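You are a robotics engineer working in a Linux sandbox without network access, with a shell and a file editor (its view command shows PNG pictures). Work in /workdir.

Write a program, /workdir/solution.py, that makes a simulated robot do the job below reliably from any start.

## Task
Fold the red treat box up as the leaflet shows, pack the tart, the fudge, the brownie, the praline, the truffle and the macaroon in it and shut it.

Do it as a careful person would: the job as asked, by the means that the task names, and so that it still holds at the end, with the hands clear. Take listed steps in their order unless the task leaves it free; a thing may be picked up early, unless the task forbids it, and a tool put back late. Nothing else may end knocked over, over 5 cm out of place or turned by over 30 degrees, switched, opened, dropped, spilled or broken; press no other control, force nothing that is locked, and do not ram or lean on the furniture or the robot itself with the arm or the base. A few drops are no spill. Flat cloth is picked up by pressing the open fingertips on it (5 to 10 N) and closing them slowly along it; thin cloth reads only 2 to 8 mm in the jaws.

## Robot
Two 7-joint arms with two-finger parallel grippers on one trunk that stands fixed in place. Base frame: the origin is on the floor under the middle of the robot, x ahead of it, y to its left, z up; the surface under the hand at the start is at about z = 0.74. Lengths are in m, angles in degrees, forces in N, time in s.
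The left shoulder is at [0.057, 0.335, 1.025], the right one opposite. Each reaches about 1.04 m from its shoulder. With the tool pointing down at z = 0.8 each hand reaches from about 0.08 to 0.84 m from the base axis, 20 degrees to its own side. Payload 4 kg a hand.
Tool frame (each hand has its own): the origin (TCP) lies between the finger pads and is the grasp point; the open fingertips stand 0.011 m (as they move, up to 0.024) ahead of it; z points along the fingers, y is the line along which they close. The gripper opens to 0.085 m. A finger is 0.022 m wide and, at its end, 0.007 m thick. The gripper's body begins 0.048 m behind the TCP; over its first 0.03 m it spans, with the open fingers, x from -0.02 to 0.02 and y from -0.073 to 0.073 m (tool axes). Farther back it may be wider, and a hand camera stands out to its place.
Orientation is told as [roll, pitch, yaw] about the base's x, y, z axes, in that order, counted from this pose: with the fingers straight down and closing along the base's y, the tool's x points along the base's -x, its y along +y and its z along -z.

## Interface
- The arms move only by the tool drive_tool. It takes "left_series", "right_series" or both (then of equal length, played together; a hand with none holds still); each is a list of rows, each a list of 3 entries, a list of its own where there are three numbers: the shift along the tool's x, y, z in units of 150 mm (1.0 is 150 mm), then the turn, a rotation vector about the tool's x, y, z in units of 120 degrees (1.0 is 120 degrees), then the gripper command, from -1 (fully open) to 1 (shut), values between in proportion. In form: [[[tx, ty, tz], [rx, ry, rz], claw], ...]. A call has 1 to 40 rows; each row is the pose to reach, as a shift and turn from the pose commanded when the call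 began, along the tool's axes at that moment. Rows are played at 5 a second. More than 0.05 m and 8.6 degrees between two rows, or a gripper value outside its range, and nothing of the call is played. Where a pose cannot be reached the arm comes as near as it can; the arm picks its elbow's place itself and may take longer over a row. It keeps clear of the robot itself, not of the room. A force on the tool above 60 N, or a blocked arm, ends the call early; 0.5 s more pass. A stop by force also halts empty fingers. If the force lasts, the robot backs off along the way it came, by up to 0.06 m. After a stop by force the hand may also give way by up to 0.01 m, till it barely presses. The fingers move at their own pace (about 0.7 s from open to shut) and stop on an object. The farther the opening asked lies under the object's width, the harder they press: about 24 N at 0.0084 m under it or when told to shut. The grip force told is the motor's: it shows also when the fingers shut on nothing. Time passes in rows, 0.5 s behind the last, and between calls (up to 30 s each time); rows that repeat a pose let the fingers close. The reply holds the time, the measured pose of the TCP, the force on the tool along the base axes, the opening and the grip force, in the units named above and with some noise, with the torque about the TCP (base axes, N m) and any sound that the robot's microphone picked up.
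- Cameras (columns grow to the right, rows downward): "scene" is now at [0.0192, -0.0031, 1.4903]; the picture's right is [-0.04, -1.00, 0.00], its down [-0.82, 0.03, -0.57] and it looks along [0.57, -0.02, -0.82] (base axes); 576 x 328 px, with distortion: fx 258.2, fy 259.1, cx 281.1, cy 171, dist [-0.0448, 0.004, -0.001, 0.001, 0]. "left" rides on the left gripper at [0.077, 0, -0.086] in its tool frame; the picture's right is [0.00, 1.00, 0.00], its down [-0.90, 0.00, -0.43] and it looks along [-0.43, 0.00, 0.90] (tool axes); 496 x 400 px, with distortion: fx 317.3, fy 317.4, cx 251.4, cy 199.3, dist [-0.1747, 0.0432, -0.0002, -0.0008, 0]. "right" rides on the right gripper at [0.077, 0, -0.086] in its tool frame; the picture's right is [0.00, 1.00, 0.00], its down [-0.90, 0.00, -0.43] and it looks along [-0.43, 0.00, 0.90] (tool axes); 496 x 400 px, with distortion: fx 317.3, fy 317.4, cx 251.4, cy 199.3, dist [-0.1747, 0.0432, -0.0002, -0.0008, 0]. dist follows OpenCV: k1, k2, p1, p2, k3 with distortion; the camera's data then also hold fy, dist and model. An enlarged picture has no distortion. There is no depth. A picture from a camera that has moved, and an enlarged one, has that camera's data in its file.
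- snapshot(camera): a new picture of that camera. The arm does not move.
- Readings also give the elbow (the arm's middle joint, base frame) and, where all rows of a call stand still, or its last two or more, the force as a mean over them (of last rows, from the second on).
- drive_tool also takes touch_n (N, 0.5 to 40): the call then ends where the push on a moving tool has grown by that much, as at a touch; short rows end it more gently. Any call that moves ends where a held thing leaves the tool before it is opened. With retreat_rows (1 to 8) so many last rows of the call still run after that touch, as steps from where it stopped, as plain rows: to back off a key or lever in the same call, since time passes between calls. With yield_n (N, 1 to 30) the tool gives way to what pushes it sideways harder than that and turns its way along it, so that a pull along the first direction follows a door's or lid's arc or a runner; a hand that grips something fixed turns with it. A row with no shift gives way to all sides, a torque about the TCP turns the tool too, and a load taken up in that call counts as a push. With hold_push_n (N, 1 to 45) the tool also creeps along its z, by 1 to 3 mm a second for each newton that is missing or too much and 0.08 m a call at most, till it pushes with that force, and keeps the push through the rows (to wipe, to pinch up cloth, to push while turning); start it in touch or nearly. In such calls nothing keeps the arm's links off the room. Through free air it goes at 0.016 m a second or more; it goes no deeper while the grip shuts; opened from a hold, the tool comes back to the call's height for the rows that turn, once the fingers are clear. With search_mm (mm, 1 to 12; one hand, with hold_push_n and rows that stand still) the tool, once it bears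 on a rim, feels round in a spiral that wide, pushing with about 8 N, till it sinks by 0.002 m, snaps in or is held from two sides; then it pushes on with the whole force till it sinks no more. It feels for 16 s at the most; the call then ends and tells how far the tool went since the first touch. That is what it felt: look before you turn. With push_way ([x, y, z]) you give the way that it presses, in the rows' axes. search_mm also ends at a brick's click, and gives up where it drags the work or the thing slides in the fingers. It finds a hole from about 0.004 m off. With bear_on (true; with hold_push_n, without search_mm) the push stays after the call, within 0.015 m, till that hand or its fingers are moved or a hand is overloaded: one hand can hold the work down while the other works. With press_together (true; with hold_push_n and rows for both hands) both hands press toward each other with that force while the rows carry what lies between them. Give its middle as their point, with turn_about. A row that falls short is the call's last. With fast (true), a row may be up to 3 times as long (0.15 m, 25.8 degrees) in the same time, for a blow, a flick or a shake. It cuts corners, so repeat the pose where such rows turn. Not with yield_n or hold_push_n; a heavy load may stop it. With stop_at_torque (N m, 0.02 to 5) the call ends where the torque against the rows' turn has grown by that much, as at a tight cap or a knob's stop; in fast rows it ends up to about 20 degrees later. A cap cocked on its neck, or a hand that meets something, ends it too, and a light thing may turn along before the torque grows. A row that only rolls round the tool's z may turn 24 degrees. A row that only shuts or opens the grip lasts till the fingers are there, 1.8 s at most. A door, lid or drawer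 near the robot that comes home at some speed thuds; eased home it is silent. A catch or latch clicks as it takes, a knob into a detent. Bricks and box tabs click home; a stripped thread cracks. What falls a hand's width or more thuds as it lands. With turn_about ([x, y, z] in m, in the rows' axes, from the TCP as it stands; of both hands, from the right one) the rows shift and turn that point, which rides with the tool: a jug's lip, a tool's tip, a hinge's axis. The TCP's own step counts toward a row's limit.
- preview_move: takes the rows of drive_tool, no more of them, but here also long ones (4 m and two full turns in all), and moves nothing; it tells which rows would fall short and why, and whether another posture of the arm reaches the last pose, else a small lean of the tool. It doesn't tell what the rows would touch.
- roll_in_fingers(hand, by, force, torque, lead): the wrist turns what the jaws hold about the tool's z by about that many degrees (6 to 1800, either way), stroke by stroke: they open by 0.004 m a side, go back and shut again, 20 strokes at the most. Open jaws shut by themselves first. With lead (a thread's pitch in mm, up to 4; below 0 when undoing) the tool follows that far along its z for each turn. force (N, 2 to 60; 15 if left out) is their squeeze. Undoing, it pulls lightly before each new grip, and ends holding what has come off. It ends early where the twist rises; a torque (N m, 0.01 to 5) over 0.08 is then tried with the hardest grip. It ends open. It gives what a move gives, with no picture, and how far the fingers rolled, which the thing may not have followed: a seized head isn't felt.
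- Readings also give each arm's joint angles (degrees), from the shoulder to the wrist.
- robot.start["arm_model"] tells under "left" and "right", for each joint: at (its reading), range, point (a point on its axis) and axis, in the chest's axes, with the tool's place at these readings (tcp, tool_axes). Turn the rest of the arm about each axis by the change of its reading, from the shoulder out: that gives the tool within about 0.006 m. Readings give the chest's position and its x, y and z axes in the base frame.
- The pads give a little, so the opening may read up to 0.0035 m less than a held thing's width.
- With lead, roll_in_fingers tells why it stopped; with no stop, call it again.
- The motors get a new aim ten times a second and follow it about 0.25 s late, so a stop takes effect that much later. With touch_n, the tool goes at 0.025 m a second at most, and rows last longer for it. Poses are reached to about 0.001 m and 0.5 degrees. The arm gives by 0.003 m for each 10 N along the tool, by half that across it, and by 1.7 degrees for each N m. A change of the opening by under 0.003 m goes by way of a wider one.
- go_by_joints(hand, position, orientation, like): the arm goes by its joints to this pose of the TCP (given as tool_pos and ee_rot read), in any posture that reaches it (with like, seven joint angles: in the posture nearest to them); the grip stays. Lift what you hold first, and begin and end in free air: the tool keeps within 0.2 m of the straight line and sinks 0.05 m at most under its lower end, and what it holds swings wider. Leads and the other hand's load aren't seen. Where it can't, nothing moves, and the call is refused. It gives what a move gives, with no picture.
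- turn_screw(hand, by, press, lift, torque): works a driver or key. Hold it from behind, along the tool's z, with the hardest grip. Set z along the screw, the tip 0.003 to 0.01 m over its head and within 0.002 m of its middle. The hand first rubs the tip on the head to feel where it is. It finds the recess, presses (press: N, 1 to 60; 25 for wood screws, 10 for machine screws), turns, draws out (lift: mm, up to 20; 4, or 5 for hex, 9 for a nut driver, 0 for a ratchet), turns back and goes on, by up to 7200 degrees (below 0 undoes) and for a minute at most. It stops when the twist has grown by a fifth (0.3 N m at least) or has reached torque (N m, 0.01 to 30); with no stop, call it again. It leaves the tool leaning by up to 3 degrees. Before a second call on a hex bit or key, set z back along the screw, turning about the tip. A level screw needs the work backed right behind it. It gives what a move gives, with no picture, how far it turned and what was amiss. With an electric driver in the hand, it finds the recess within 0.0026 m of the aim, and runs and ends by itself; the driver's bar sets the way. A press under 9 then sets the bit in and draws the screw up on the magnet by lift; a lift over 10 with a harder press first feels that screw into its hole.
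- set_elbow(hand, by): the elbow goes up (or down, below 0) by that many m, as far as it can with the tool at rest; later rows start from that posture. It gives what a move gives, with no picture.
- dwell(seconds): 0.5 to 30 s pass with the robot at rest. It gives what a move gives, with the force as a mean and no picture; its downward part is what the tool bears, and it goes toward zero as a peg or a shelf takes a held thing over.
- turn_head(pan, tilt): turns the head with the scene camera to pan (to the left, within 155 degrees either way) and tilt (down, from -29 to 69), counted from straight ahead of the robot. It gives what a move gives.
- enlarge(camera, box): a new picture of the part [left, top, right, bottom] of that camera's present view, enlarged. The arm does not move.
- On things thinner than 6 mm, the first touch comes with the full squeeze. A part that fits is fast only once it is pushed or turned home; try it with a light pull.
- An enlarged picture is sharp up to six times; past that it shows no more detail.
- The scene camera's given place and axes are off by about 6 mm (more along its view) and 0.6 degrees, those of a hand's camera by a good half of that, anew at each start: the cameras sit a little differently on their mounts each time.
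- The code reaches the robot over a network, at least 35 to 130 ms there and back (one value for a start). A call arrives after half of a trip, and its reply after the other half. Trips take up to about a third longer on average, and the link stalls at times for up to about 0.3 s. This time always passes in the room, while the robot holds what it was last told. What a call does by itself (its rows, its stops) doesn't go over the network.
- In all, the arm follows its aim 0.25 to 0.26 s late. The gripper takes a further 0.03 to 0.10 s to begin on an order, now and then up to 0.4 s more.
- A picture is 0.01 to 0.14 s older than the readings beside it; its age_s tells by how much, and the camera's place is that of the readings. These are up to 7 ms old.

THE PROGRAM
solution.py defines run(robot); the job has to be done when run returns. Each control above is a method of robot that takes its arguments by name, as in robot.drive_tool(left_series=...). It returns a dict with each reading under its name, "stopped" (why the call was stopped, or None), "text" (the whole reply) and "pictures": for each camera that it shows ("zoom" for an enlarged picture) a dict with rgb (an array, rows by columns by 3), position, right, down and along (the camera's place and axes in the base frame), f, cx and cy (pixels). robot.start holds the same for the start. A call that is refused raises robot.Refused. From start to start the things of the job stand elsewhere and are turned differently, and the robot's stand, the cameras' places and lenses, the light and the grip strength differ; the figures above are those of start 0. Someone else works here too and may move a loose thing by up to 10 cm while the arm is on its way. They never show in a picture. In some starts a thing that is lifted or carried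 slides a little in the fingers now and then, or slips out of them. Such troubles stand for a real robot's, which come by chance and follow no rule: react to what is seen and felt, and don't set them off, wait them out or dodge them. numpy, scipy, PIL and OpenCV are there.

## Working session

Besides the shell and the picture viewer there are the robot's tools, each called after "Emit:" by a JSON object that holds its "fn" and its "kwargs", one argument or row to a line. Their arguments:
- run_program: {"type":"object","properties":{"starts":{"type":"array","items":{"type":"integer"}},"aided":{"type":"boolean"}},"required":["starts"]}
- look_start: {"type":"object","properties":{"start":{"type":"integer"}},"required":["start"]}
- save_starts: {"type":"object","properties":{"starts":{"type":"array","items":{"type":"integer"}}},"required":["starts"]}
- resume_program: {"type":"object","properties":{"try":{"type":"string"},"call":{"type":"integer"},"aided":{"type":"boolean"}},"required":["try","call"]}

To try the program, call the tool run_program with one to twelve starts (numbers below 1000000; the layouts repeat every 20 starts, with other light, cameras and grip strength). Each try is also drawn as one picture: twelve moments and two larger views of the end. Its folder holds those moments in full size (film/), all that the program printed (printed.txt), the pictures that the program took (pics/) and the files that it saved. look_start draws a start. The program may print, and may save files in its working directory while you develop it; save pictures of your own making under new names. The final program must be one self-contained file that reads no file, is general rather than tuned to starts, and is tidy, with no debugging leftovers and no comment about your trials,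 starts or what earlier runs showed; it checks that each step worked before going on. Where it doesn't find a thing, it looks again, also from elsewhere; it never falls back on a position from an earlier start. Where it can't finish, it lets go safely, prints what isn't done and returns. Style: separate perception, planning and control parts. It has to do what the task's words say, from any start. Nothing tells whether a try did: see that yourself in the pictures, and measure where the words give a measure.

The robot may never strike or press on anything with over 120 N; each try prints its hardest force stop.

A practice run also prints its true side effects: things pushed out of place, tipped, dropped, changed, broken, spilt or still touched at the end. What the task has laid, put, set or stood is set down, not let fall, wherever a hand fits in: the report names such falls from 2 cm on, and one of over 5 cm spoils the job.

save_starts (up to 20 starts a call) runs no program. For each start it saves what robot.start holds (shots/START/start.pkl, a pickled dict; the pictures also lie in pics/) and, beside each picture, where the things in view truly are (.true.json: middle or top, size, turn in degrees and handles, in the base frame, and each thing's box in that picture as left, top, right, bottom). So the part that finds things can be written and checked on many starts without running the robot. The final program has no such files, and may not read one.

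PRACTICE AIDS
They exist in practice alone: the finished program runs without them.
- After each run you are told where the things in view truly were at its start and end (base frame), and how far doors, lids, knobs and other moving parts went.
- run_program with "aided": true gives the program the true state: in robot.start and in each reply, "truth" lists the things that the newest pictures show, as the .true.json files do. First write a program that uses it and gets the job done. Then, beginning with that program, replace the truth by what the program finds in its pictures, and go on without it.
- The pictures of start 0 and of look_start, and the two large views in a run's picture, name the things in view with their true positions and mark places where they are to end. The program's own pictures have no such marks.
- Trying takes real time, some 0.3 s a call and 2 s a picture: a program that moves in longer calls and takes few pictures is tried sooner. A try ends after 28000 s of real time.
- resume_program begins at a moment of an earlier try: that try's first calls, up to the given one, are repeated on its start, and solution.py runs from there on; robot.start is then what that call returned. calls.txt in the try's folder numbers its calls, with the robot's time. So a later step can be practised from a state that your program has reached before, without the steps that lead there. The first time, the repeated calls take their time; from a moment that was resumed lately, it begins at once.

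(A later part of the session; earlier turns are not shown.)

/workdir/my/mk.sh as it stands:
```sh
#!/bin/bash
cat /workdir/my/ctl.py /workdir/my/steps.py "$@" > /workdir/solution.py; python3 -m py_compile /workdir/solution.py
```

```bash
cd /workdir && cat src/a_geometry.py src/b_model.py src/e_control.py src/dev.py src/mk.sh
```

```text
"""Fold a roll-end treat box, pack six treats in it and shut it.

Parts: geometry and the model of the box; perception; planning; control; the job's steps.
Box axes: origin under the middle of the floor, y towards the front wall, z up.
"""
import cv2
import numpy as np
from scipy.optimize import least_squares
from scipy.spatial.transform import Rotation

# ======================================================================================
# Geometry
# ======================================================================================

UP = np.array([0.0, 0.0, 1.0])
TOOL_DOWN = np.diag([-1.0, 1.0, -1.0])
SHOULDER = {"left": np.array([0.057, 0.335, 1.025]), "right": np.array([0.057, -0.335, 1.025])}
ROUGH_TABLE_HEIGHT = 0.74
MAX_OPENING = 0.085
HALF_FINGER = 0.011
WRIST_TO_TCP = 0.3095
WRIST_RANGE = (0.255, 0.705)  # from the shoulder
GIVE = 0.0006  # m that an arm gives for each N
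SPRAWL = 0.4  # share of that by which a hand that presses down strays away from its shoulder


class Failure(Exception):
    """A step did not work."""


def vec(*v):
    return np.array(v, float)


def norm(v):
    return float(np.linalg.norm(v))


def unit(v):
    return np.asarray(v, float) / norm(v)


def cosd(a):
    return np.cos(np.radians(a))


def sind(a):
    return np.sin(np.radians(a))


def wrap(degrees, period=360):
    return (degrees + period / 2) % period - period / 2


def turn(axis, degrees):
    return cv2.Rodrigues(unit(axis) * np.radians(degrees))[0]


def tip_reach(opening):
    """How far the fingertips stand ahead of the TCP."""
    return float(np.interp(opening, [0, 0.02, 0.04, 0.06, 0.075, 0.085],
                           [0.024, 0.0236, 0.0222, 0.0188, 0.0148, 0.011]))


class Pose:
    """A hand's pose, told by the point midway between its fingertips."""

    def __init__(self, tip, axes, opening=0.0):
        self.tip, self.axes, self.opening = np.asarray(tip, float), axes, opening

    @property
    def tcp(self):
        return self.tip - self.axes[:, 2] * tip_reach(self.opening)

    @property
    def wrist(self):
        return self.tcp - self.axes[:, 2] * WRIST_TO_TCP

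    def behind(self, distance, x=0.0, y=0.0):
        """A point of the hand, so far up from its fingertips."""
        return self.tip + self.axes @ vec(x, y, -distance)

    def moved(self, shift):
        return Pose(self.tip + shift, self.axes, self.opening)

    def at_height(self, z):
        return self.moved(UP * (z - self.tip[2]))

    def opened(self, opening):
        return Pose(self.tip, self.axes, opening)


class Frame:
    """A place and heading on the table."""

    def __init__(self, origin, yaw):
        self.origin, self.yaw, self.axes = np.asarray(origin, float), float(yaw), turn(UP, yaw)

    def point(self, p):
        return self.origin + self.way(p)

    def way(self, d):
        return np.asarray(d, float) @ self.axes.T

    def local(self, p):
        return (np.asarray(p, float) - self.origin) @ self.axes

    def tool(self, yaw, lean=(0, 0)):
        """Tool axes: fingers down, turned by yaw, the wrist leaning so many degrees towards x and y."""
        tilt = cv2.Rodrigues(np.radians([-lean[1], lean[0], 0.0]))[0]
        return self.axes @ tilt @ turn(UP, yaw) @ TOOL_DOWN

    def pose(self, p, yaw=180, lean=(0, 0), opening=0.0):
        return Pose(self.point(p), self.tool(yaw, lean), opening)

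    def towards(self, other, share):
        return Frame(self.origin + (other.origin - self.origin) * share,
                     self.yaw + wrap(other.yaw - self.yaw) * share)

# --------------------------------------------------------------------------------------
# The box: stiff panels, told by their corners on the flat blank, that turn about folds
# --------------------------------------------------------------------------------------

CARD = 0.003
HALF_WIDTH, HALF_DEPTH = 0.0915, 0.0965
WALL = 0.0553
EAR_FOLD = 0.0932
LID_FOLD, FLAP_FOLD, WING_FOLD = -0.1518, -0.335, 0.087
SIDES = {-1: "near", 1: "far"}
ENDS = {-1: "back", 1: "front"}


class Panel:
    """A convex piece of card whose first two corners span the fold that joins it to its parent."""

    def __init__(self, parent, corners):
        self.parent = parent
        self.corners = np.array([[x, y, CARD / 2] for x, y in corners])
        self.runs = np.roll(self.corners, -1, axis=0) - self.corners
        outward = np.array([unit(np.cross(run, UP)) for run in self.runs])
        outward *= np.sign(outward[0] @ (self.corners[0] - self.corners.mean(axis=0)))
        self.out = -outward[0]
        self.length = float(np.max((self.corners - self.corners[0]) @ self.out))
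        self.normals = np.vstack([outward, UP, -UP])
        self.offsets = np.append(np.sum(outward * self.corners, axis=1), [CARD, 0.0])
        self.is_cut = np.append(np.arange(len(corners)) > 0, [False, False])
        rim = [(corner + run * t + UP * face, unit(run))
               for corner, run in zip(self.corners, self.runs) if norm(run) > 0.012
               for t in np.linspace(0, 1, int(norm(run) / 0.007) + 2)[1:-1] for face in (-CARD / 2, CARD / 2)]
        self.rim, self.rim_way = map(np.array, zip(*rim))


def symmetric(half):
    """Corners of a panel that lies across the blank's long axis, from those on one side."""
    return [(-half[0][0], half[0][1])] + half + [(-x, y) for x, y in half[:0:-1]]


def cut_blank():
    top = HALF_DEPTH + WALL
    panels = {
        "floor": Panel(None, symmetric([(HALF_WIDTH, -HALF_DEPTH), (HALF_WIDTH, HALF_DEPTH)])),
        "front wall": Panel("floor", symmetric([(HALF_WIDTH, HALF_DEPTH), (HALF_WIDTH, top)])),
        "wall top": Panel("front wall", symmetric([(0.088, top), (0.088, 0.1583)])),
        "inner wall": Panel("wall top", symmetric([(0.088, 0.1583), (0.086, 0.2097)])),
        "back wall": Panel("floor", symmetric([(HALF_WIDTH, -HALF_DEPTH), (HALF_WIDTH, LID_FOLD)])),
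        "lid": Panel("back wall", symmetric([(WING_FOLD, LID_FOLD), (WING_FOLD, FLAP_FOLD)])),
        "flap": Panel("lid", symmetric([(0.082, FLAP_FOLD), (0.070, -0.3815)]))}
    side = [(HALF_WIDTH, -EAR_FOLD), (HALF_WIDTH, EAR_FOLD), (0.146, EAR_FOLD), (0.146, -EAR_FOLD)]
    ear = [(0.094, EAR_FOLD), (0.144, EAR_FOLD), (0.144, 0.134), (0.134, 0.1525), (0.094, 0.1525)]
    tab = [(0.033, 0.2097), (0.067, 0.2097), (0.067, 0.2127), (0.033, 0.2127)]
    wing = [(WING_FOLD, -0.328), (WING_FOLD, -0.156), (0.102, -0.164), (0.121, -0.182), (0.1335, -0.209), (0.1335, -0.31)]
    for sx, name in SIDES.items():
        panels[name + " side"] = Panel("floor", [(sx * x, y) for x, y in side])
        panels[name + " tab"] = Panel("inner wall", [(sx * x, y) for x, y in tab])
        panels[name + " wing"] = Panel("lid", [(sx * x, y) for x, y in wing])
        for sy, end in ENDS.items():
            panels["%s %s ear" % (name, end)] = Panel(name + " side", [(sx * x, sy * y) for x, y in ear])
    for panel in panels.values():
        if panel.parent and panel.length > CARD * 2:
            parent = panels[panel.parent]
            parent.is_cut &= parent.normals @ panel.out < 0.99
    return panels


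PANELS = cut_blank()


def with_offspring(names):
    family = set(names)
    for name, panel in PANELS.items():
        if panel.parent in family:
            family.add(name)
    return family


class Box:
    """Where the box is and how far each panel is folded."""

    def __init__(self, frame, angles=None):
        self.frame, self.angles = frame, angles or dict.fromkeys(PANELS, 0.0)
        self.places = {"floor": (frame.axes, frame.origin)}
        for name, panel in PANELS.items():
            if panel.parent:
                axes, origin = self.places[panel.parent]
                fold, pivot = turn(vec(panel.out[1], -panel.out[0], 0), self.angles[name]), panel.corners[0]
                self.places[name] = (axes @ fold, origin + axes @ (pivot - fold @ pivot))

    def folded(self, angles):
        return Box(self.frame, {**self.angles, **angles})

    def point(self, name, p):
        """Where points of a panel, told as on the flat blank, are now."""
        axes, origin = self.places[name]
        return origin + np.asarray(p, float) @ axes.T

    def cast(self, eye, rays):
        """For rays from one point: the panel that each meets first ("" for none), and whether on a red face."""
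        depth, met, red = np.full(len(rays), np.inf), np.full(len(rays), "", object), np.zeros(len(rays), bool)
        for name, panel in PANELS.items():
            axes, origin = self.places[name]
            normals = panel.normals @ axes.T
            slope = rays @ normals.T + 1e-12
            at = (panel.offsets - normals @ (eye - origin)) / slope
            enters = np.where(slope < 0, at, -np.inf)
            entry = enters.max(axis=1)
            hit = (entry > 0) & (entry < depth) & (entry < np.where(slope > 0, at, np.inf).min(axis=1))
            depth[hit], met[hit], red[hit] = entry[hit], name, ~panel.is_cut[enters[hit].argmax(axis=1)]
        return met, red

    def encloses(self, point):
        return np.abs(self.frame.local(point)[:2]).max() < HALF_WIDTH


# --------------------------------------------------------------------------------------
# The treats; where one stands is told by a Frame under its middle, x along its length
# --------------------------------------------------------------------------------------


class Treat:
    """A kind of treat.

    size: length, width, height; grip: the opening that holds it gently; tint: its colour beside the table's;
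    slot: its place in the box; profile, of a round one: shares of its height, each with the share of its width there.
    """

    def __init__(self, size, grip, tint, slot, profile=None):
        self.size, self.grip, self.tint, self.slot = vec(*size), grip, vec(*tint), vec(*slot, CARD)
        self.width, self.height = size[1:]
        self.is_round = profile is not None
        around = np.arange(0, 360, 22.5) if self.is_round else np.arange(45, 360, 90)
        ring = np.stack([cosd(around), sind(around), 0 * around], axis=1)
        self.outline = (ring if self.is_round else np.sign(ring)) * self.size / 2
        self.shape = np.vstack([self.outline * wide + UP * self.height * high for high, wide in profile or ((0, 1), (1, 1))])

    def distance(self, place, points):
        """How far points are from the treat."""
        x, y, z = np.moveaxis(np.abs(place.local(points)), -1, 0)
        half = self.size / 2
        return np.maximum(np.hypot(x, y) - half[0] if self.is_round else np.maximum(x - half[0], y - half[1]), z - self.height)


TREATS = {
    "tart": Treat((0.048, 0.047, 0.018), 0.0395, (-0.55, 0.5, 0.25), (-0.053, 0.024), ((0, 0.75), (0.9, 1))),
    "fudge": Treat((0.048, 0.034, 0.018), 0.0295, (0.33, 0.17, 0.1), (-0.053, -0.035)),
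    "brownie": Treat((0.042, 0.042, 0.018), 0.034, (-0.7, 0.32, -0.01), (0.0, 0.027)),
    "praline": Treat((0.048, 0.047, 0.017), 0.0425, (-0.05, 0.385, 0.255), (0.053, 0.024), ((0, 0.85), (0.5, 1), (0.85, 0.85))),
    "truffle": Treat((0.033, 0.032, 0.026), 0.028, (-0.75, 0.38, 0.03), (0.053, -0.035),
                     ((0, 0.7), (0.55, 1), (0.8, 0.75), (1, 0.2))),
    "macaroon": Treat((0.041, 0.040, 0.025), 0.036, (0.2, 0.26, 0.15), (0.0, -0.034),
                      ((0, 0.8), (0.25, 1), (0.7, 1), (1, 0.55)))}

# ======================================================================================
# Control
# ======================================================================================

EASY_POSTURE = [0, 25, 0, 90, 0, 65, 0]


class Hands:
    """Drives the arms along lists of poses and keeps their latest readings."""

    def __init__(self, robot):
        self.robot, self.reply = robot, robot.start
        self.aim, self.clicks = {}, 0
        for hand in SHOULDER:
            width = self.width(hand)
            self.aim[hand] = self.measured(hand, 0.0 if width < 0.012 else min(width, MAX_OPENING))

    def width(self, hand):
        return self.reply[hand + "_gripper_width"]

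    def force(self, hand):
        return np.array(self.reply[hand + "_force"])

    def holds(self, hand):
        return self.reply[hand + "_grip_force"] > 1.5 and self.width(hand) > 0.0015

    def measured(self, hand, opening):
        axes = Rotation.from_euler("xyz", self.reply[hand + "_ee_rot"], degrees=True).as_matrix() @ TOOL_DOWN
        return Pose(np.array(self.reply[hand + "_tool_pos"]) + axes[:, 2] * tip_reach(opening), axes, opening)

    def balls(self):
        """Balls (middle and radius) that together cover both arms."""
        balls = []
        for hand, pose in self.aim.items():
            half, elbow = self.width(hand) / 2, np.array(self.reply[hand + "_elbow"])
            finger = [(0.008, half + 0.006, 0.015), (0.024, half + 0.007, 0.016), (0.04, half + 0.01, 0.019),
                      (0.06, half + 0.017, 0.023), (0.085, half / 2 + 0.032, 0.031)]
            balls += [(*pose.behind(up, y=side * out), radius) for up, out, radius in finger for side in (-1, 1)]
            balls.append((*pose.behind(0.128, x=0.072), 0.036))
            for a, b in ((pose.behind(0.135), pose.wrist), (pose.wrist, elbow), (elbow, SHOULDER[hand])):
                balls += [(*middle, 0.064) for middle in np.linspace(a, b, 7)]
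        return balls

    def _steps(self, hand, way, step):
        a, steps = self.aim[hand], []
        for b in way:
            spin = Rotation.from_matrix(a.axes.T @ b.axes).as_rotvec()
            length = max(norm(b.tip - a.tip), norm(b.tcp - a.tcp))
            only_rolls = length < 1e-5 and norm(spin[:2]) < 1e-5
            count = max(1, int(np.ceil(max(length / step, np.degrees(norm(spin)) / (22 if only_rolls else 8.3)))))
            for t in np.arange(1, count + 1) / count:
                steps.append(Pose(a.tip + (b.tip - a.tip) * t, a.axes @ Rotation.from_rotvec(spin * t).as_matrix(),
                                  a.opening + (b.opening - a.opening) * t))
            a = b
        return steps

    def _rows(self, hand, poses):
        a = self.aim[hand]
        return [[(a.axes.T @ (p.tcp - a.tcp) / 0.15).tolist(),
                 (np.degrees(Rotation.from_matrix(a.axes.T @ p.axes).as_rotvec()) / 120).tolist(),
                 float(np.clip(1 - 2 * p.opening / MAX_OPENING, -1, 1))] for p in poses]

    def move(self, step=0.045, push=None, slack=0.015, **options):
        """Take the hands named left= and right= through their poses; tell whether the move was cut short.

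        Poses count from where a hand is measured to be, so a load that it bears is carried along.
        push is a force to keep up on the way, slack how far a hand may end from its last pose.
        """
        ways = {hand: self._steps(hand, options.pop(hand), step) for hand in SHOULDER if hand in options}
        count = max(map(len, ways.values()))
        ways = {hand: way + way[-1:] * (count - len(way)) for hand, way in ways.items()}
        if push is not None:
            options.update(hold_push_n=norm(push), push_way=(unit(push) @ self.aim[next(iter(ways))].axes).tolist())
        for first in range(0, count, 40):
            part = {hand: way[first:first + 40] for hand, way in ways.items()}
            rows = {hand + "_series": self._rows(hand, way) for hand, way in part.items()}
            try:
                self.reply = self.robot.drive_tool(**rows, **options)
            except self.robot.Refused as refusal:
                raise Failure("a move was refused: %s" % refusal)
            stopped = self.reply["stopped"]
            self._update({hand: way[-1] for hand, way in part.items()}, stopped)
            if stopped and "touch_n" not in options and "held thing left" not in stopped:
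                raise Failure(stopped)
            if stopped:
                return True
            for hand, way in part.items():
                if push is None and norm(self.aim[hand].tip - way[-1].tip) > slack:
                    raise Failure("the %s hand did not get where it was sent" % hand)
        return False

    def _update(self, sent, stopped):
        self.clicks += sum(line.count("click") for line in self.reply["text"].splitlines() if line.startswith("heard"))
        for hand in SHOULDER:
            last = sent.get(hand, self.aim[hand])
            now = self.measured(hand, last.opening)
            astray = norm(now.axes - last.axes) > 0.04 and norm(self.force(hand)) < 2.5
            self.aim[hand] = now if astray or (stopped and hand in sent) else Pose(now.tip, last.axes, last.opening)

    def call(self, control, **arguments):
        """Use one of the robot's controls that leave the tools where they are."""
        self.reply = getattr(self.robot, control)(**arguments)
        self._update({}, None)

    def swing(self, hand, pose):
        """Go to a pose in free air, into the posture with the elbow up."""
        orientation = Rotation.from_matrix(pose.axes @ TOOL_DOWN).as_euler("xyz", degrees=True)
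        try:
            self.reply = self.robot.go_by_joints(hand=hand, position=pose.tcp.tolist(),
                                                 orientation=orientation.tolist(), like=EASY_POSTURE)
            self._update({hand: pose.opened(self.aim[hand].opening)}, self.reply["stopped"])
        except self.robot.Refused:
            halfway = turn(UP, -90 if hand == "left" else 90) @ pose.axes
            self.move(**{hand: [Pose(pose.tip, halfway), pose]})
            self.call("set_elbow", hand=hand, by=0.2)

    def settle(self, hand, pose, tolerance=0.001, tries=2, limit=25.0):
        """Bring a hand that gives way to a light load exactly to a pose."""
        for _ in range(tries):
            if norm(self.aim[hand].tip - pose.tip) > tolerance and norm(self.force(hand)) < limit:
                self.move(**{hand: [pose] * 2}, slack=0.03)

    def touch(self, hand, shift, force=2.0):
        """Move until the tool meets something; tell whether it did."""
        return self.move(**{hand: [self.aim[hand].moved(shift)]}, touch_n=force)

    def press(self, forces, tolerance=2.5, tries=4):
        """Bear on the work with these forces (by hand), making use of the arms' give."""
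        for _ in range(tries):
            ways = {}
            for hand, force in forces.items():
                miss = force + self.force(hand)
                inward = unit((SHOULDER[hand] - self.aim[hand].tip) * vec(1, 1, 0))
                if norm(miss) > tolerance:
                    shift = miss * GIVE - inward * miss[2] * GIVE * SPRAWL
                    ways[hand] = [self.aim[hand].moved(shift * share) for share in (0.35, 0.7, 1.0, 1.0)]
            if not ways:
                return
            self.move(**ways, slack=0.05)

# ---------------- dev only
import pickle, traceback, time as _time
_log = open('log.txt', 'w')
def log(*a):
    _log.write(' '.join(str(np.round(x,4).tolist() if isinstance(x,np.ndarray) else x) for x in a) + '\n'); _log.flush()
SH={'right side':'near side','left side':'far side','right front ear':'near front ear','left front ear':'far front ear','right back ear':'near back ear','left back ear':'far back ear','right lid wing':'near wing','left lid wing':'far wing','lid flap':'flap'}
def ab(n): return n if ' ' not in n else ''.join(w[0] for w in n.split()) + ('g' if 'wing' in n else '')
def T_of(r): return {SH.get(n,n):t for t in r.get('truth',[]) or [] for n in [t['name'].replace('red treat box ','').replace('red treat ','')]}
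def fmt(v,k=1): return ','.join(f'{x*k:.0f}' for x in v)
class Proxy:
    def __init__(s, robot, n=0): s.r, s.n, s.start, s.Refused, s.truth = robot, n, robot.start, robot.Refused, T_of(robot.start); s.fresh = dict(s.truth)
    def __getattr__(s, name):
        def f(**k):
            r = getattr(s.r, name)(**k); s.n += 1
            if name in ('snapshot', 'enlarge'): s.fresh.update(T_of(r))
            else: s.fresh = T_of(r)
            s.truth.update(T_of(r))
            return r
        return f
def install(J, P):
    H = J.hands; count = [0]
    def state(tag):
        f = J.frame; T = P.fresh
        hs = ' '.join(f"{h[0].upper()}({fmt(f.local(H.aim[h].tip),1000)})F({fmt(H.force(h)@f.axes)})" + (f"w{H.width(h)*1000:.1f}g{H.reply[h+'_grip_force']:.0f}" if H.width(h) > .002 else '') for h in SHOULDER)
        an = ' '.join(f"{ab(k)}={t['now']:.0f}" for k, t in sorted(T.items()) if 'now' in t and abs(t['now']) > 1)
        b = f"box({fmt(f.local(T['box']['centre'])[:2],1000)},{wrap(T['box']['yaw']-180-f.yaw):.0f})" if 'box' in T else ''
        extra = [l for l in H.reply['text'].split('\n') if l and not l.startswith(('time', 'left', 'right', 'chest', 'head'))]
        log(f"  {tag} #{P.n} t{H.reply['time']:.0f} {hs} | {an} {b}", *extra)
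    def wrapm(name):
        old = getattr(H, name)
        def f(*a, **k):
            import inspect
            tag = next((x.function for x in inspect.stack(0)[1:] if x.function not in ('move', 'f', 'w', '<listcomp>', '<dictcomp>')), '?')
            try: return old(*a, **k)
            finally: state(tag)
        setattr(H, name, f)
    for n in ('move', 'call', 'swing'): wrapm(n)
    old = J.eyes.survey; snaps = []
    for n in ('snap', 'zoom'):
        def mk(o):
            def w(*a, **k):
                v = o(*a, **k); snaps.append(v); return v
            return w
        setattr(J.eyes, n, mk(getattr(J.eyes, n)))
    def survey(box, search, hands=()):
        snaps.clear(); t = _time.process_time(); new = None
        try:
            new = old(box, search, hands); return new
        finally:
            count[0] += 1; T = P.fresh
            pk = lambda b: (b.frame.origin, b.frame.yaw, b.angles)
            pickle.dump(dict(views=[(v.camera, v.picture, v.arms, J.eyes.errors[v.camera]) for v in snaps], box=pk(box), new=new and pk(new), search=search, truth=T, wide=(J.eyes.wide.picture, J.eyes.errors['scene'])), open(f'sv{count[0]:02d}.pkl', 'wb'))
            if new:
                f = new.frame
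                an = ' '.join(f"{ab(k)}={a:.0f}" + (f"/{T[k]['now']:.0f}" if k in T and abs(T[k]['now'] - a) > 2 else '' if k in T else '?') for k, a in sorted(new.angles.items()) if abs(a) > 1 or k in search or abs(T.get(k, {}).get('now', 0)) > 2)
                b = f"err({fmt(f.local(T['box']['centre'])[:2],1000)},{wrap(T['box']['yaw']-180-f.yaw):.1f})" if 'box' in T else ''
                m = agreement(snaps, new, list(PANELS))
                log(f"SV{count[0]} #{P.n} moved({fmt(box.frame.local(f.origin)[:2],1000)},{f.yaw-box.frame.yaw:.1f}) {b} {an} ag {m.mean():.2f}/{len(m)} pics {len(snaps)} cpu {_time.process_time()-t:.1f}")
    J.eyes.survey = survey
    note = J.note_treats
    def note_treats(view, middle, reach, sought):
        before = dict(J.treats); t = _time.process_time(); ok = note(view, middle, reach, sought); T = P.fresh; count[0] += 1
        pk = lambda f: f and (f.origin, f.yaw)
        pickle.dump(dict(view=(view.camera, view.picture, view.arms, J.eyes.errors[view.camera]), box=(J.frame.origin, J.frame.yaw, J.box.angles), middle=middle, reach=reach, sought=sought, before={n: pk(p) for n, p in before.items()}, truth=dict(P.truth), top=J.table.top), open(f'tr{count[0]:02d}.pkl', 'wb'))
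        def one(n, p):
            if n not in P.truth: return n[:4] + '?'
            e = J.frame.local(p.origin) - J.frame.local(P.truth[n]['centre'])
            return f"{n[:4]}({fmt(e[:2],1000)}" + ('' if TREATS[n].is_round else f",{wrap(p.yaw - P.truth[n]['yaw'], 90):.0f}") + ')'
        log(f"TR{count[0]} #{P.n} {view.camera} {sought}={ok} err", ' '.join(one(n, p) for n, p in J.treats.items() if p is not before[n]), f"true({fmt(J.frame.local(P.truth[sought]['centre']),1000) if sought in P.truth else ''}) cpu {_time.process_time()-t:.1f}")
        return ok
    J.note_treats = note_treats
    pick = J.pick
    def pick_(treat, tr):
        log(f"NOTE pick pitch {tr.pitch} yaw {tr.grasp.yaw:.0f} gap {tr.gap*1000:.0f} at ({fmt(tr.grasp.origin[:2],1000)}) slot ({fmt(J.frame.local(tr.slot.origin)[:2],1000)},{tr.slot.yaw-J.frame.yaw:.0f})"); return pick(treat, tr)
    J.pick = pick_
    J.state = state
def dev_run(robot, steps, resume=None):
    P = Proxy(robot, resume['n'] if resume else 0); J = Job(P); install(J, P); H = J.hands
    if resume:
        J.eyes.errors = {c: np.array(e) for c, e in resume['errors'].items()}
        J.box = Box(Frame(*resume['frame']), resume['angles']); J.eyes.snap('scene')
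        for h, (ax, op) in resume.get('aim', {}).items(): H.aim[h] = Pose(H.measured(h, op).tip, np.array(ax), op)
        for n, p in resume.get('treats', {}).items(): J.treats[n] = p and Frame(*p)
        J.table = Table(J.eyes.wide, J.box)
        if 'table' in resume:
            import zlib, base64
            J.table.top, J.table.free = pickle.loads(zlib.decompress(base64.b64decode(resume['table'])))
    try:
        for s in steps + ['END']:
            r = H.reply
            log('STEP', s if isinstance(s, str) else s.__name__, '#%d' % P.n, 't%.0f' % r['time'], 'at', fmt(J.frame.origin, 1000), '%.1f' % J.frame.yaw, 'J', fmt(r['left_joint angles']), fmt(r['right_joint angles']))
            open('states.txt', 'a').write(repr(dict(step=s if isinstance(s, str) else s.__name__, n=P.n, errors={c: e.tolist() for c, e in J.eyes.errors.items()}, frame=(J.frame.origin.tolist(), J.frame.yaw), angles={k: float(a) for k, a in J.box.angles.items()}, aim={h: (H.aim[h].axes.tolist(), float(H.aim[h].opening)) for h in SHOULDER}, treats={n: p and (p.origin.tolist(), p.yaw) for n, p in J.treats.items()}, **(dict(table=__import__('base64').b64encode(__import__('zlib').compress(pickle.dumps((J.table.top, J.table.free))))) if J.table else {}))) + '\n')
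            if s != 'END': getattr(J, s)() if isinstance(s, str) else s(J)
        log('DONE t%.0f' % H.reply['time'], 'at', fmt(J.frame.origin, 1000), '%.1f' % J.frame.yaw)
    except Exception as e:
        log('FAIL', repr(e), ' <- '.join(f'{f.name}:{f.lineno}' for f in traceback.extract_tb(e.__traceback__)[::-1] if f.name not in ('f', 'move', 'w')), 'J', fmt(H.reply['left_joint angles']), fmt(H.reply['right_joint angles']))
#!/bin/bash
# usage: mk.sh "python list of steps" [step run_dir...]
cd /workdir
cat src/a_*.py src/b_*.py src/c_*.py src/d_*.py src/e_*.py src/f_*.py src/dev.py > solution.py
[ -f my/extra.py ] && cat my/extra.py >> solution.py
steps=$1; step=$2; shift; shift; S=""
for d in "$@"; do
  R=$(grep "'step': '$step'" runs/$d/states.txt | head -1); n=$(echo $R | grep -o "'n': [0-9]*" | cut -c6-)
  t=$(awk -v n=$n '$1==n{print $2}' runs/$d/calls.txt); echo "resume $d call $n t $t"; S="$S ($t, $R),"
done
printf "\n\ndef run(robot):\n    S = [%s]\n    dev_run(robot, $steps, min(S, key=lambda s: abs(s[0] - robot.start['time']))[1] if S else None)\n" "$S" >> solution.py
python3 -m py_compile solution.py
```

```bash
cd /workdir && cat src/d_planning.py; cat my/p.sh my/r.sh my/q.sh
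```

```text
# ======================================================================================
# Planning (box axes, unless a Frame or Pose is returned)
# ======================================================================================

LID = LID_FOLD - FLAP_FOLD
BEST_PLACE = vec(0.47, -0.17)
WRISTS_APART = 0.2


def lean_in_reach(hand, frame, points, lean=(0, 0), ease=(1.0, 1.0), others=()):
    """The lean nearest to the wished one at which a hand reaches these points and keeps off the other hand's poses.

    ease weighs a change along x and y.
    """
    extra = np.stack(np.meshgrid(*[np.arange(-30.0, 31.0)] * 2), axis=-1).reshape(-1, 2)
    tilts = np.radians(extra + lean)
    size = np.linalg.norm(tilts, axis=1, keepdims=True)
    ups = frame.way(np.hstack([tilts * np.sinc(size / np.pi), np.cos(size)]))
    wrists = frame.point(np.atleast_2d(points))[:, None] + ups * (WRIST_TO_TCP + tip_reach(0))
    spans = np.linalg.norm(wrists - SHOULDER[hand], axis=-1)
    misses = np.abs(spans - np.clip(spans, *WRIST_RANGE)).max(axis=0)
    for other in others:
        misses += np.maximum(WRISTS_APART - np.linalg.norm(wrists - other.wrist, axis=-1), 0).max(axis=0) / 5
    return extra[np.argmin(misses * 5000 + np.linalg.norm(extra / ease, axis=1))] + lean


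def tip_droop(lean):
    """How much lower than its middle a leaning fingertip's corner is."""
    return HALF_FINGER * sind(abs(lean[0])) + 0.0075 * sind(abs(lean[1]))


def choose_work_place(table, frame):
    """Where the blank lies on the table, in reach of both hands and with room for them; None if it lies well."""
    needs = [(*point[:2], 0.012) for panel in PANELS.values() for point in panel.rim[::12]]
    needs += [(-0.163, 0.03, 0.010), (0.0, 0.232, 0.024), (0.18, 0.15, 0.005)]
    needs = np.array(needs + [(0.215, y, 0.008) for y in np.linspace(-0.28, 0.06, 6)])

    def costs(places, yaw):
        spots = places[:, None] + needs[:, :2] @ turn(UP, yaw)[:2, :2].T
        crowding = np.maximum(needs[:, 2] - table.room(spots), 0).max(axis=1)
        return (crowding / 0.003) ** 2 + np.sum(((places - BEST_PLACE) / 0.05) ** 2, axis=1) + (wrap(yaw) / 3) ** 2

    places = np.stack(np.meshgrid(np.arange(0.36, 0.63, 0.005), np.arange(-0.42, -0.04, 0.01)), axis=-1).reshape(-1, 2)
    options = {yaw: costs(places, yaw) for yaw in (-6, -3, 0, 3, 6)}
    yaw = min(options, key=lambda yaw: options[yaw].min())
    if costs(frame.origin[None, :2], frame.yaw)[0] < options[yaw].min() + 2.0:
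        return None
    return Frame([*places[options[yaw].argmin()], frame.origin[2]], yaw)


def drag_path(frame, goal):
    """Places that take the blank back from the treats and to the goal, and a little past it for the fingers' slip."""
    drawn_back = Frame(frame.point([0, min(0.0, frame.local(goal.origin)[1]) / 2, 0]), frame.yaw)
    past = Frame(goal.origin, frame.yaw + 1.2 * wrap(goal.yaw - frame.yaw))
    return [frame, drawn_back] + [drawn_back.towards(past, share) for share in np.linspace(0, 1, 7)[1:]]


def slide_forward(table, frame):
    """The shift that brings the lid within the left hand's reach and leaves room to take the treats."""
    wished = max(0.0, np.interp(frame.origin[0], [0.39, 0.50], [-0.20, -0.06]) - frame.origin[1])
    shifts = np.stack(np.meshgrid(np.arange(-0.02, 0.031, 0.005), np.arange(0, wished + 0.001, 0.005), [0.0]), axis=-1).reshape(-1, 3)
    costs = ((wished - shifts[:, 1]) / 0.025) ** 2 + (shifts[:, 0] / 0.012) ** 2
    tray = [(x, y, 0) for x in np.linspace(-HALF_WIDTH, HALF_WIDTH, 9) for y in np.linspace(-0.03, HALF_DEPTH, 6)]
    for spots, room in ((tray, 0.048), ([(-0.15, -0.24, 0), (0.205, -0.24, 0)], 0.008)):
        costs += (np.maximum(room - table.room(frame.point(shifts[:, None] + spots)), 0).max(axis=1) / 0.005) ** 2
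    return frame.way(shifts[costs.argmin()])


class Flap:
    """A panel whose parent lies flat, and the fingertip's places when folding it up."""

    def __init__(self, name, along):
        panel = PANELS[name]
        self.out, self.length = panel.out, panel.length
        self.fold = self.out * (panel.corners[0] @ self.out) + np.abs(np.cross(self.out, UP)) * along
        self.yaw = 180 if abs(self.out[0]) > 0.5 else 90

    def beside(self, gap, height):
        return self.fold + self.out * (self.length + HALF_FINGER + gap) + UP * height

    def behind(self, angle):
        """Against the panel's outer face, near its free edge, when it stands at that angle."""
        if angle < 90:
            out, up = self.length * cosd(angle), max(0.001, self.length * sind(angle) - 0.013)
        else:
            out, up = (self.length - 0.013) * vec(cosd(angle), sind(angle))
        return (self.fold + self.out * (out + HALF_FINGER + CARD / 2 * sind(angle))
                + UP * (up + CARD / 2 * (1 - min(0, cosd(angle)))))

    def lean(self, frame, points, wish=(0, 0)):
        return lean_in_reach("right", frame, points, wish, ease=1 - 0.8 * np.abs(self.out[:2]))

    def creasing(self, frame, angle):
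        """The right hand's way under the raised panel and over with it."""
        points = [self.beside(0.008, 0.014), self.beside(0.004, 0.003)] + [self.behind(a) for a in np.linspace(15, angle, 10)]
        way, lean = [], vec(0, 0)
        for point in points:
            lean = self.lean(frame, [point], 0.7 * lean) if way[1:] else self.lean(frame, points[:2])
            way.append(frame.pose(point + UP * tip_droop(lean) / 2, self.yaw, lean))
        return way


def behind_ear(frame, hand, sx, sy, angle, lean):
    """The fingertip low on the outer face of an ear that is turned in by that angle."""
    normal = vec(sx * cosd(angle), sy * sind(angle), 0)
    spot = vec(sx * (HALF_WIDTH + 0.001 - 0.042 * sind(angle)), sy * (EAR_FOLD + 0.042 * cosd(angle)),
               0.008 + 0.006 * sind(max(angle, 0)))
    spot += normal * (CARD / 2 + HALF_FINGER * abs(cosd(angle)) + 0.0075 * abs(sind(angle)))
    return frame.pose(spot, lean=lean_in_reach(hand, frame, spot, lean + 10 * normal[:2], 1 - 0.7 * np.abs(normal[:2])))


def astride_front(frame, inner, outer, height, lean):
    """The jaws astride the front wall, their tips at these distances from the box's middle."""
    opening = max(0.0, outer - inner) / cosd(lean[1])
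    height += HALF_FINGER * sind(abs(lean[0])) / 2 - opening / 2 * sind(lean[1])
    return frame.pose([0, (inner + outer) / 2, height], lean=lean, opening=opening)


def holding_flap(frame, rise, opening, depth=0.025):
    """The jaws astride the lid's flap, the back wall and the lid being raised as one by that angle."""
    end = vec(0, -HALF_DEPTH, CARD / 2) + (WALL + LID) * vec(0, -cosd(rise), sind(rise))
    spot = end + (PANELS["flap"].length - depth) * vec(0, -cosd(rise + 82), sind(rise + 82))
    return frame.pose(spot, lean=(0, rise * 0.85 - 8), opening=opening)


LID_LEAN = 35


def under_lid_end(frame, rise):
    """The leaning finger under the lid's end, the back wall and the lid being raised as one."""
    end = vec(0, -HALF_DEPTH, CARD / 2) + (WALL + LID) * vec(0, -cosd(rise), sind(rise))
    spot = end + 0.025 * vec(0, sind(LID_LEAN), -cosd(LID_LEAN)) - 0.0125 * vec(0, cosd(LID_LEAN), sind(LID_LEAN))
    return frame.pose(spot, 90, (0, -LID_LEAN))


def on_lid(frame, swing, radius):
    """The fingertip on the lid's outer face, so far from its fold; swing is 90 upright and 180 shut."""
    rise = min(swing, 90)
    fold = vec(0, -HALF_DEPTH - WALL * cosd(rise), CARD / 2 + WALL * sind(rise))
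    gap = CARD / 2 + HALF_FINGER * abs(sind(swing + LID_LEAN))
    spot = fold + radius * vec(0, -cosd(swing), sind(swing)) - gap * vec(0, sind(swing), cosd(swing))
    return frame.pose(spot, 90, (0, -LID_LEAN))


FINGER = [(0.0, 0.0075, 0.011), (0.007, 0.013, 0.0135), (0.022, 0.014, 0.0135), (0.036, 0.022, 0.0195),
          (0.044, 0.027, 0.0195), (0.051, 0.0315, 0.0195), (0.07, 0.0315, 0.0195)]  # up from its tip, thickness, half width
PITCHES = (0, 5, -5, 10, -10, 15, 20, 25, 30)
TAKING_PLAY, LEAVING_PLAY = 0.014, 0.006  # by which the jaws stand wider than a treat
CARRY_LOW, CARRY_HIGH = 0.04, 0.076


def clearance(points, frame, others):
    """How far points are from the walls of the open box, from its lid and from other treats."""
    x, y, z = np.moveaxis(frame.local(points), -1, 0)
    walls = np.abs(np.maximum(np.abs(x) - HALF_WIDTH, np.abs(y + 0.002) - 0.092)) - CARD
    gaps = [np.maximum(walls, z - WALL - CARD), np.maximum(np.abs(x) - HALF_WIDTH, y + 0.115)]
    return np.min(gaps + [TREATS[name].distance(place, points) for name, place in others.items()], axis=0)


def gripping(place, pitch, opening):
    """The jaws round a treat, closing along y of its place, the wrist leaning back by the pitch."""
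    return place.pose([0, 0, 0.003 + tip_droop((pitch, 0))], lean=(-pitch, 0), opening=opening)


def hand_fit(origins, yaw, pitch, opening, frame, others):
    """For the left hand gripping at each of these places: its clearance, and a cost for being out of reach."""
    pose = gripping(Frame(np.zeros(3), yaw), pitch, opening)
    outside = [pose.behind(up, x * half, side * (opening / 2 + thick))
               for up, thick, half in FINGER for x in (-1, 0, 1) for side in (-1, 1)]
    spans = np.linalg.norm(origins[:, None] + pose.wrist + np.outer([0, CARRY_HIGH], UP) - SHOULDER["left"], axis=-1)
    misses = np.abs(spans - np.clip(spans, *WRIST_RANGE)).max(axis=1)
    return clearance(origins[:, None] + outside, frame, others).min(axis=1), (misses / 0.004) ** 2


def choose_grasp(treat, place, pitch, frame, table, others):
    """The cost and the heading of the best way to take a treat at this pitch, and the hand's clearance there."""
    options = []
    for yaw in np.arange(-120, 111, 10) if treat.is_round else wrap(place.yaw + np.arange(0, 360, 90)):
        across = abs(wrap(yaw - place.yaw, 180)) < 45 or treat.size[0] - treat.width < 0.004
        if across and -120 <= yaw <= 110:
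            grasp = Frame(place.origin, yaw)
            gap, cost = hand_fit(place.origin[None], yaw, pitch, treat.width + TAKING_PLAY, frame, others)
            camera_out = max(0.0, -table.support(grasp.point([[0.1, 0, 0]]))[0])
            cost = cost[0] + (max(0.0, 0.012 - gap[0]) / 0.003) ** 2 + (yaw / 70) ** 2 + min(camera_out / 0.02, 2)
            options.append((cost, grasp, gap[0]))
    return min(options, key=lambda option: option[0])


def choose_slot(treat, pitch, frame, others):
    """The cost and the place of the best room for a treat in the box, as near to its own slot as can be."""
    shifts = np.stack(np.meshgrid(*[np.arange(-0.12, 0.121, 0.004)] * 2, [0.0]), axis=-1).reshape(-1, 3)
    shifts = shifts[np.abs(treat.slot + shifts)[:, :2].max(axis=1) < 0.081 - treat.size[0] / 2]
    origins, options = frame.point(treat.slot + shifts), []
    for turned in (0, -90, 90):
        yaw = frame.yaw + turned
        gap, cost = hand_fit(origins, yaw, pitch, treat.width + LEAVING_PLAY, frame, others)
        body = np.vstack([treat.outline, (treat.outline + np.roll(treat.outline, 1, axis=0)) / 2, np.zeros(3)])
        gap = np.minimum(gap, clearance(origins[:, None] + Frame(UP * 0.001, yaw).point(body), frame, others).min(axis=1))
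        cost += (np.maximum(0.002 - gap, 0) / 0.001) ** 2 + np.linalg.norm(shifts, axis=1) / 0.004 + abs(turned) / 20
        options.append((cost.min(), Frame(origins[cost.argmin()], yaw)))
    return min(options, key=lambda option: option[0])


class Transfer:
    """How a treat is taken and where it is put. The hand keeps its pitch, so that the treat stays level."""

    def __init__(self, treat, place, frame, table, others):
        options = []
        for pitch in PITCHES:
            taking, grasp, gap = choose_grasp(treat, place, pitch, frame, table, others)
            putting, slot = choose_slot(treat, pitch, frame, others)
            options.append((taking + putting + abs(pitch) / 8, pitch, grasp, gap, slot))
        _, self.pitch, self.grasp, self.gap, self.slot = min(options, key=lambda option: option[0])

    def carrying(self, frame, start, opening):
        """The way from a place to over the slot: low over the table, higher over the walls."""
        way = []
        for share in np.linspace(0, 1, 2 + int(norm(self.slot.origin - start.origin) / 0.025)):
            place = Frame(start.origin + (self.slot.origin - start.origin) * share, start.yaw + (self.slot.yaw - start.yaw) * share)
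            height = np.interp(np.abs(frame.local(place.origin)[:2]).max() - HALF_DEPTH, [0.075, 0.11], [CARRY_HIGH, CARRY_LOW])
            way.append(gripping(Frame([*place.origin[:2], frame.origin[2] + height - 0.003], place.yaw), self.pitch, opening))
        return way


def lies_clear(treat, place, frame):
    """Whether a treat lies in the box and out of the way of the lid's wings and flap."""
    x, y, _ = frame.local(place.point(treat.outline)).T
    return np.abs(x).max() < 0.085 and y.min() > -0.095 and y.max() < 0.082
#!/bin/bash
# p.sh [run number] [grep pattern] [start]
n=${1:-$(ls /workdir/runs | sort | tail -1 | cut -c1-3)}
for d in /workdir/runs/${n}_start${3:-*}; do echo "== $(basename $d)"; grep -E "${2:-^(STEP|SV|TR|FAIL|DONE|NOTE)}" $d/log.txt | cut -c1-${W:-210}; done
#!/bin/bash
# compact roll log: r.sh run start
/workdir/my/p.sh $1 . $2 | grep -E "^==|roll_inner|raise_front|heard" | sed -E 's/ R\([^)]*\)F\([^)]*\)//; s/(fbe|nbe|fs|ns|ffe|nfe|bw)=[0-9-]* //g; s/roll_inner_wall //; s/ t[0-9]+ / /' | cut -c1-130
#!/bin/bash
# compact packing log
/workdir/my/p.sh $1 . $2 | sed -n '/^==/p;/STEP pack/,/^==/p' | sed -E 's/\| .*box\(/box(/; s/R\([^)]*\)F\([^)]*\)//; s/ bw=.* ag / ag /; s/stopped in row . \(left hand\): the force on.*/TOUCH/' | cut -c1-150 | grep -v "^  \(look_from\|approach\)"
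```

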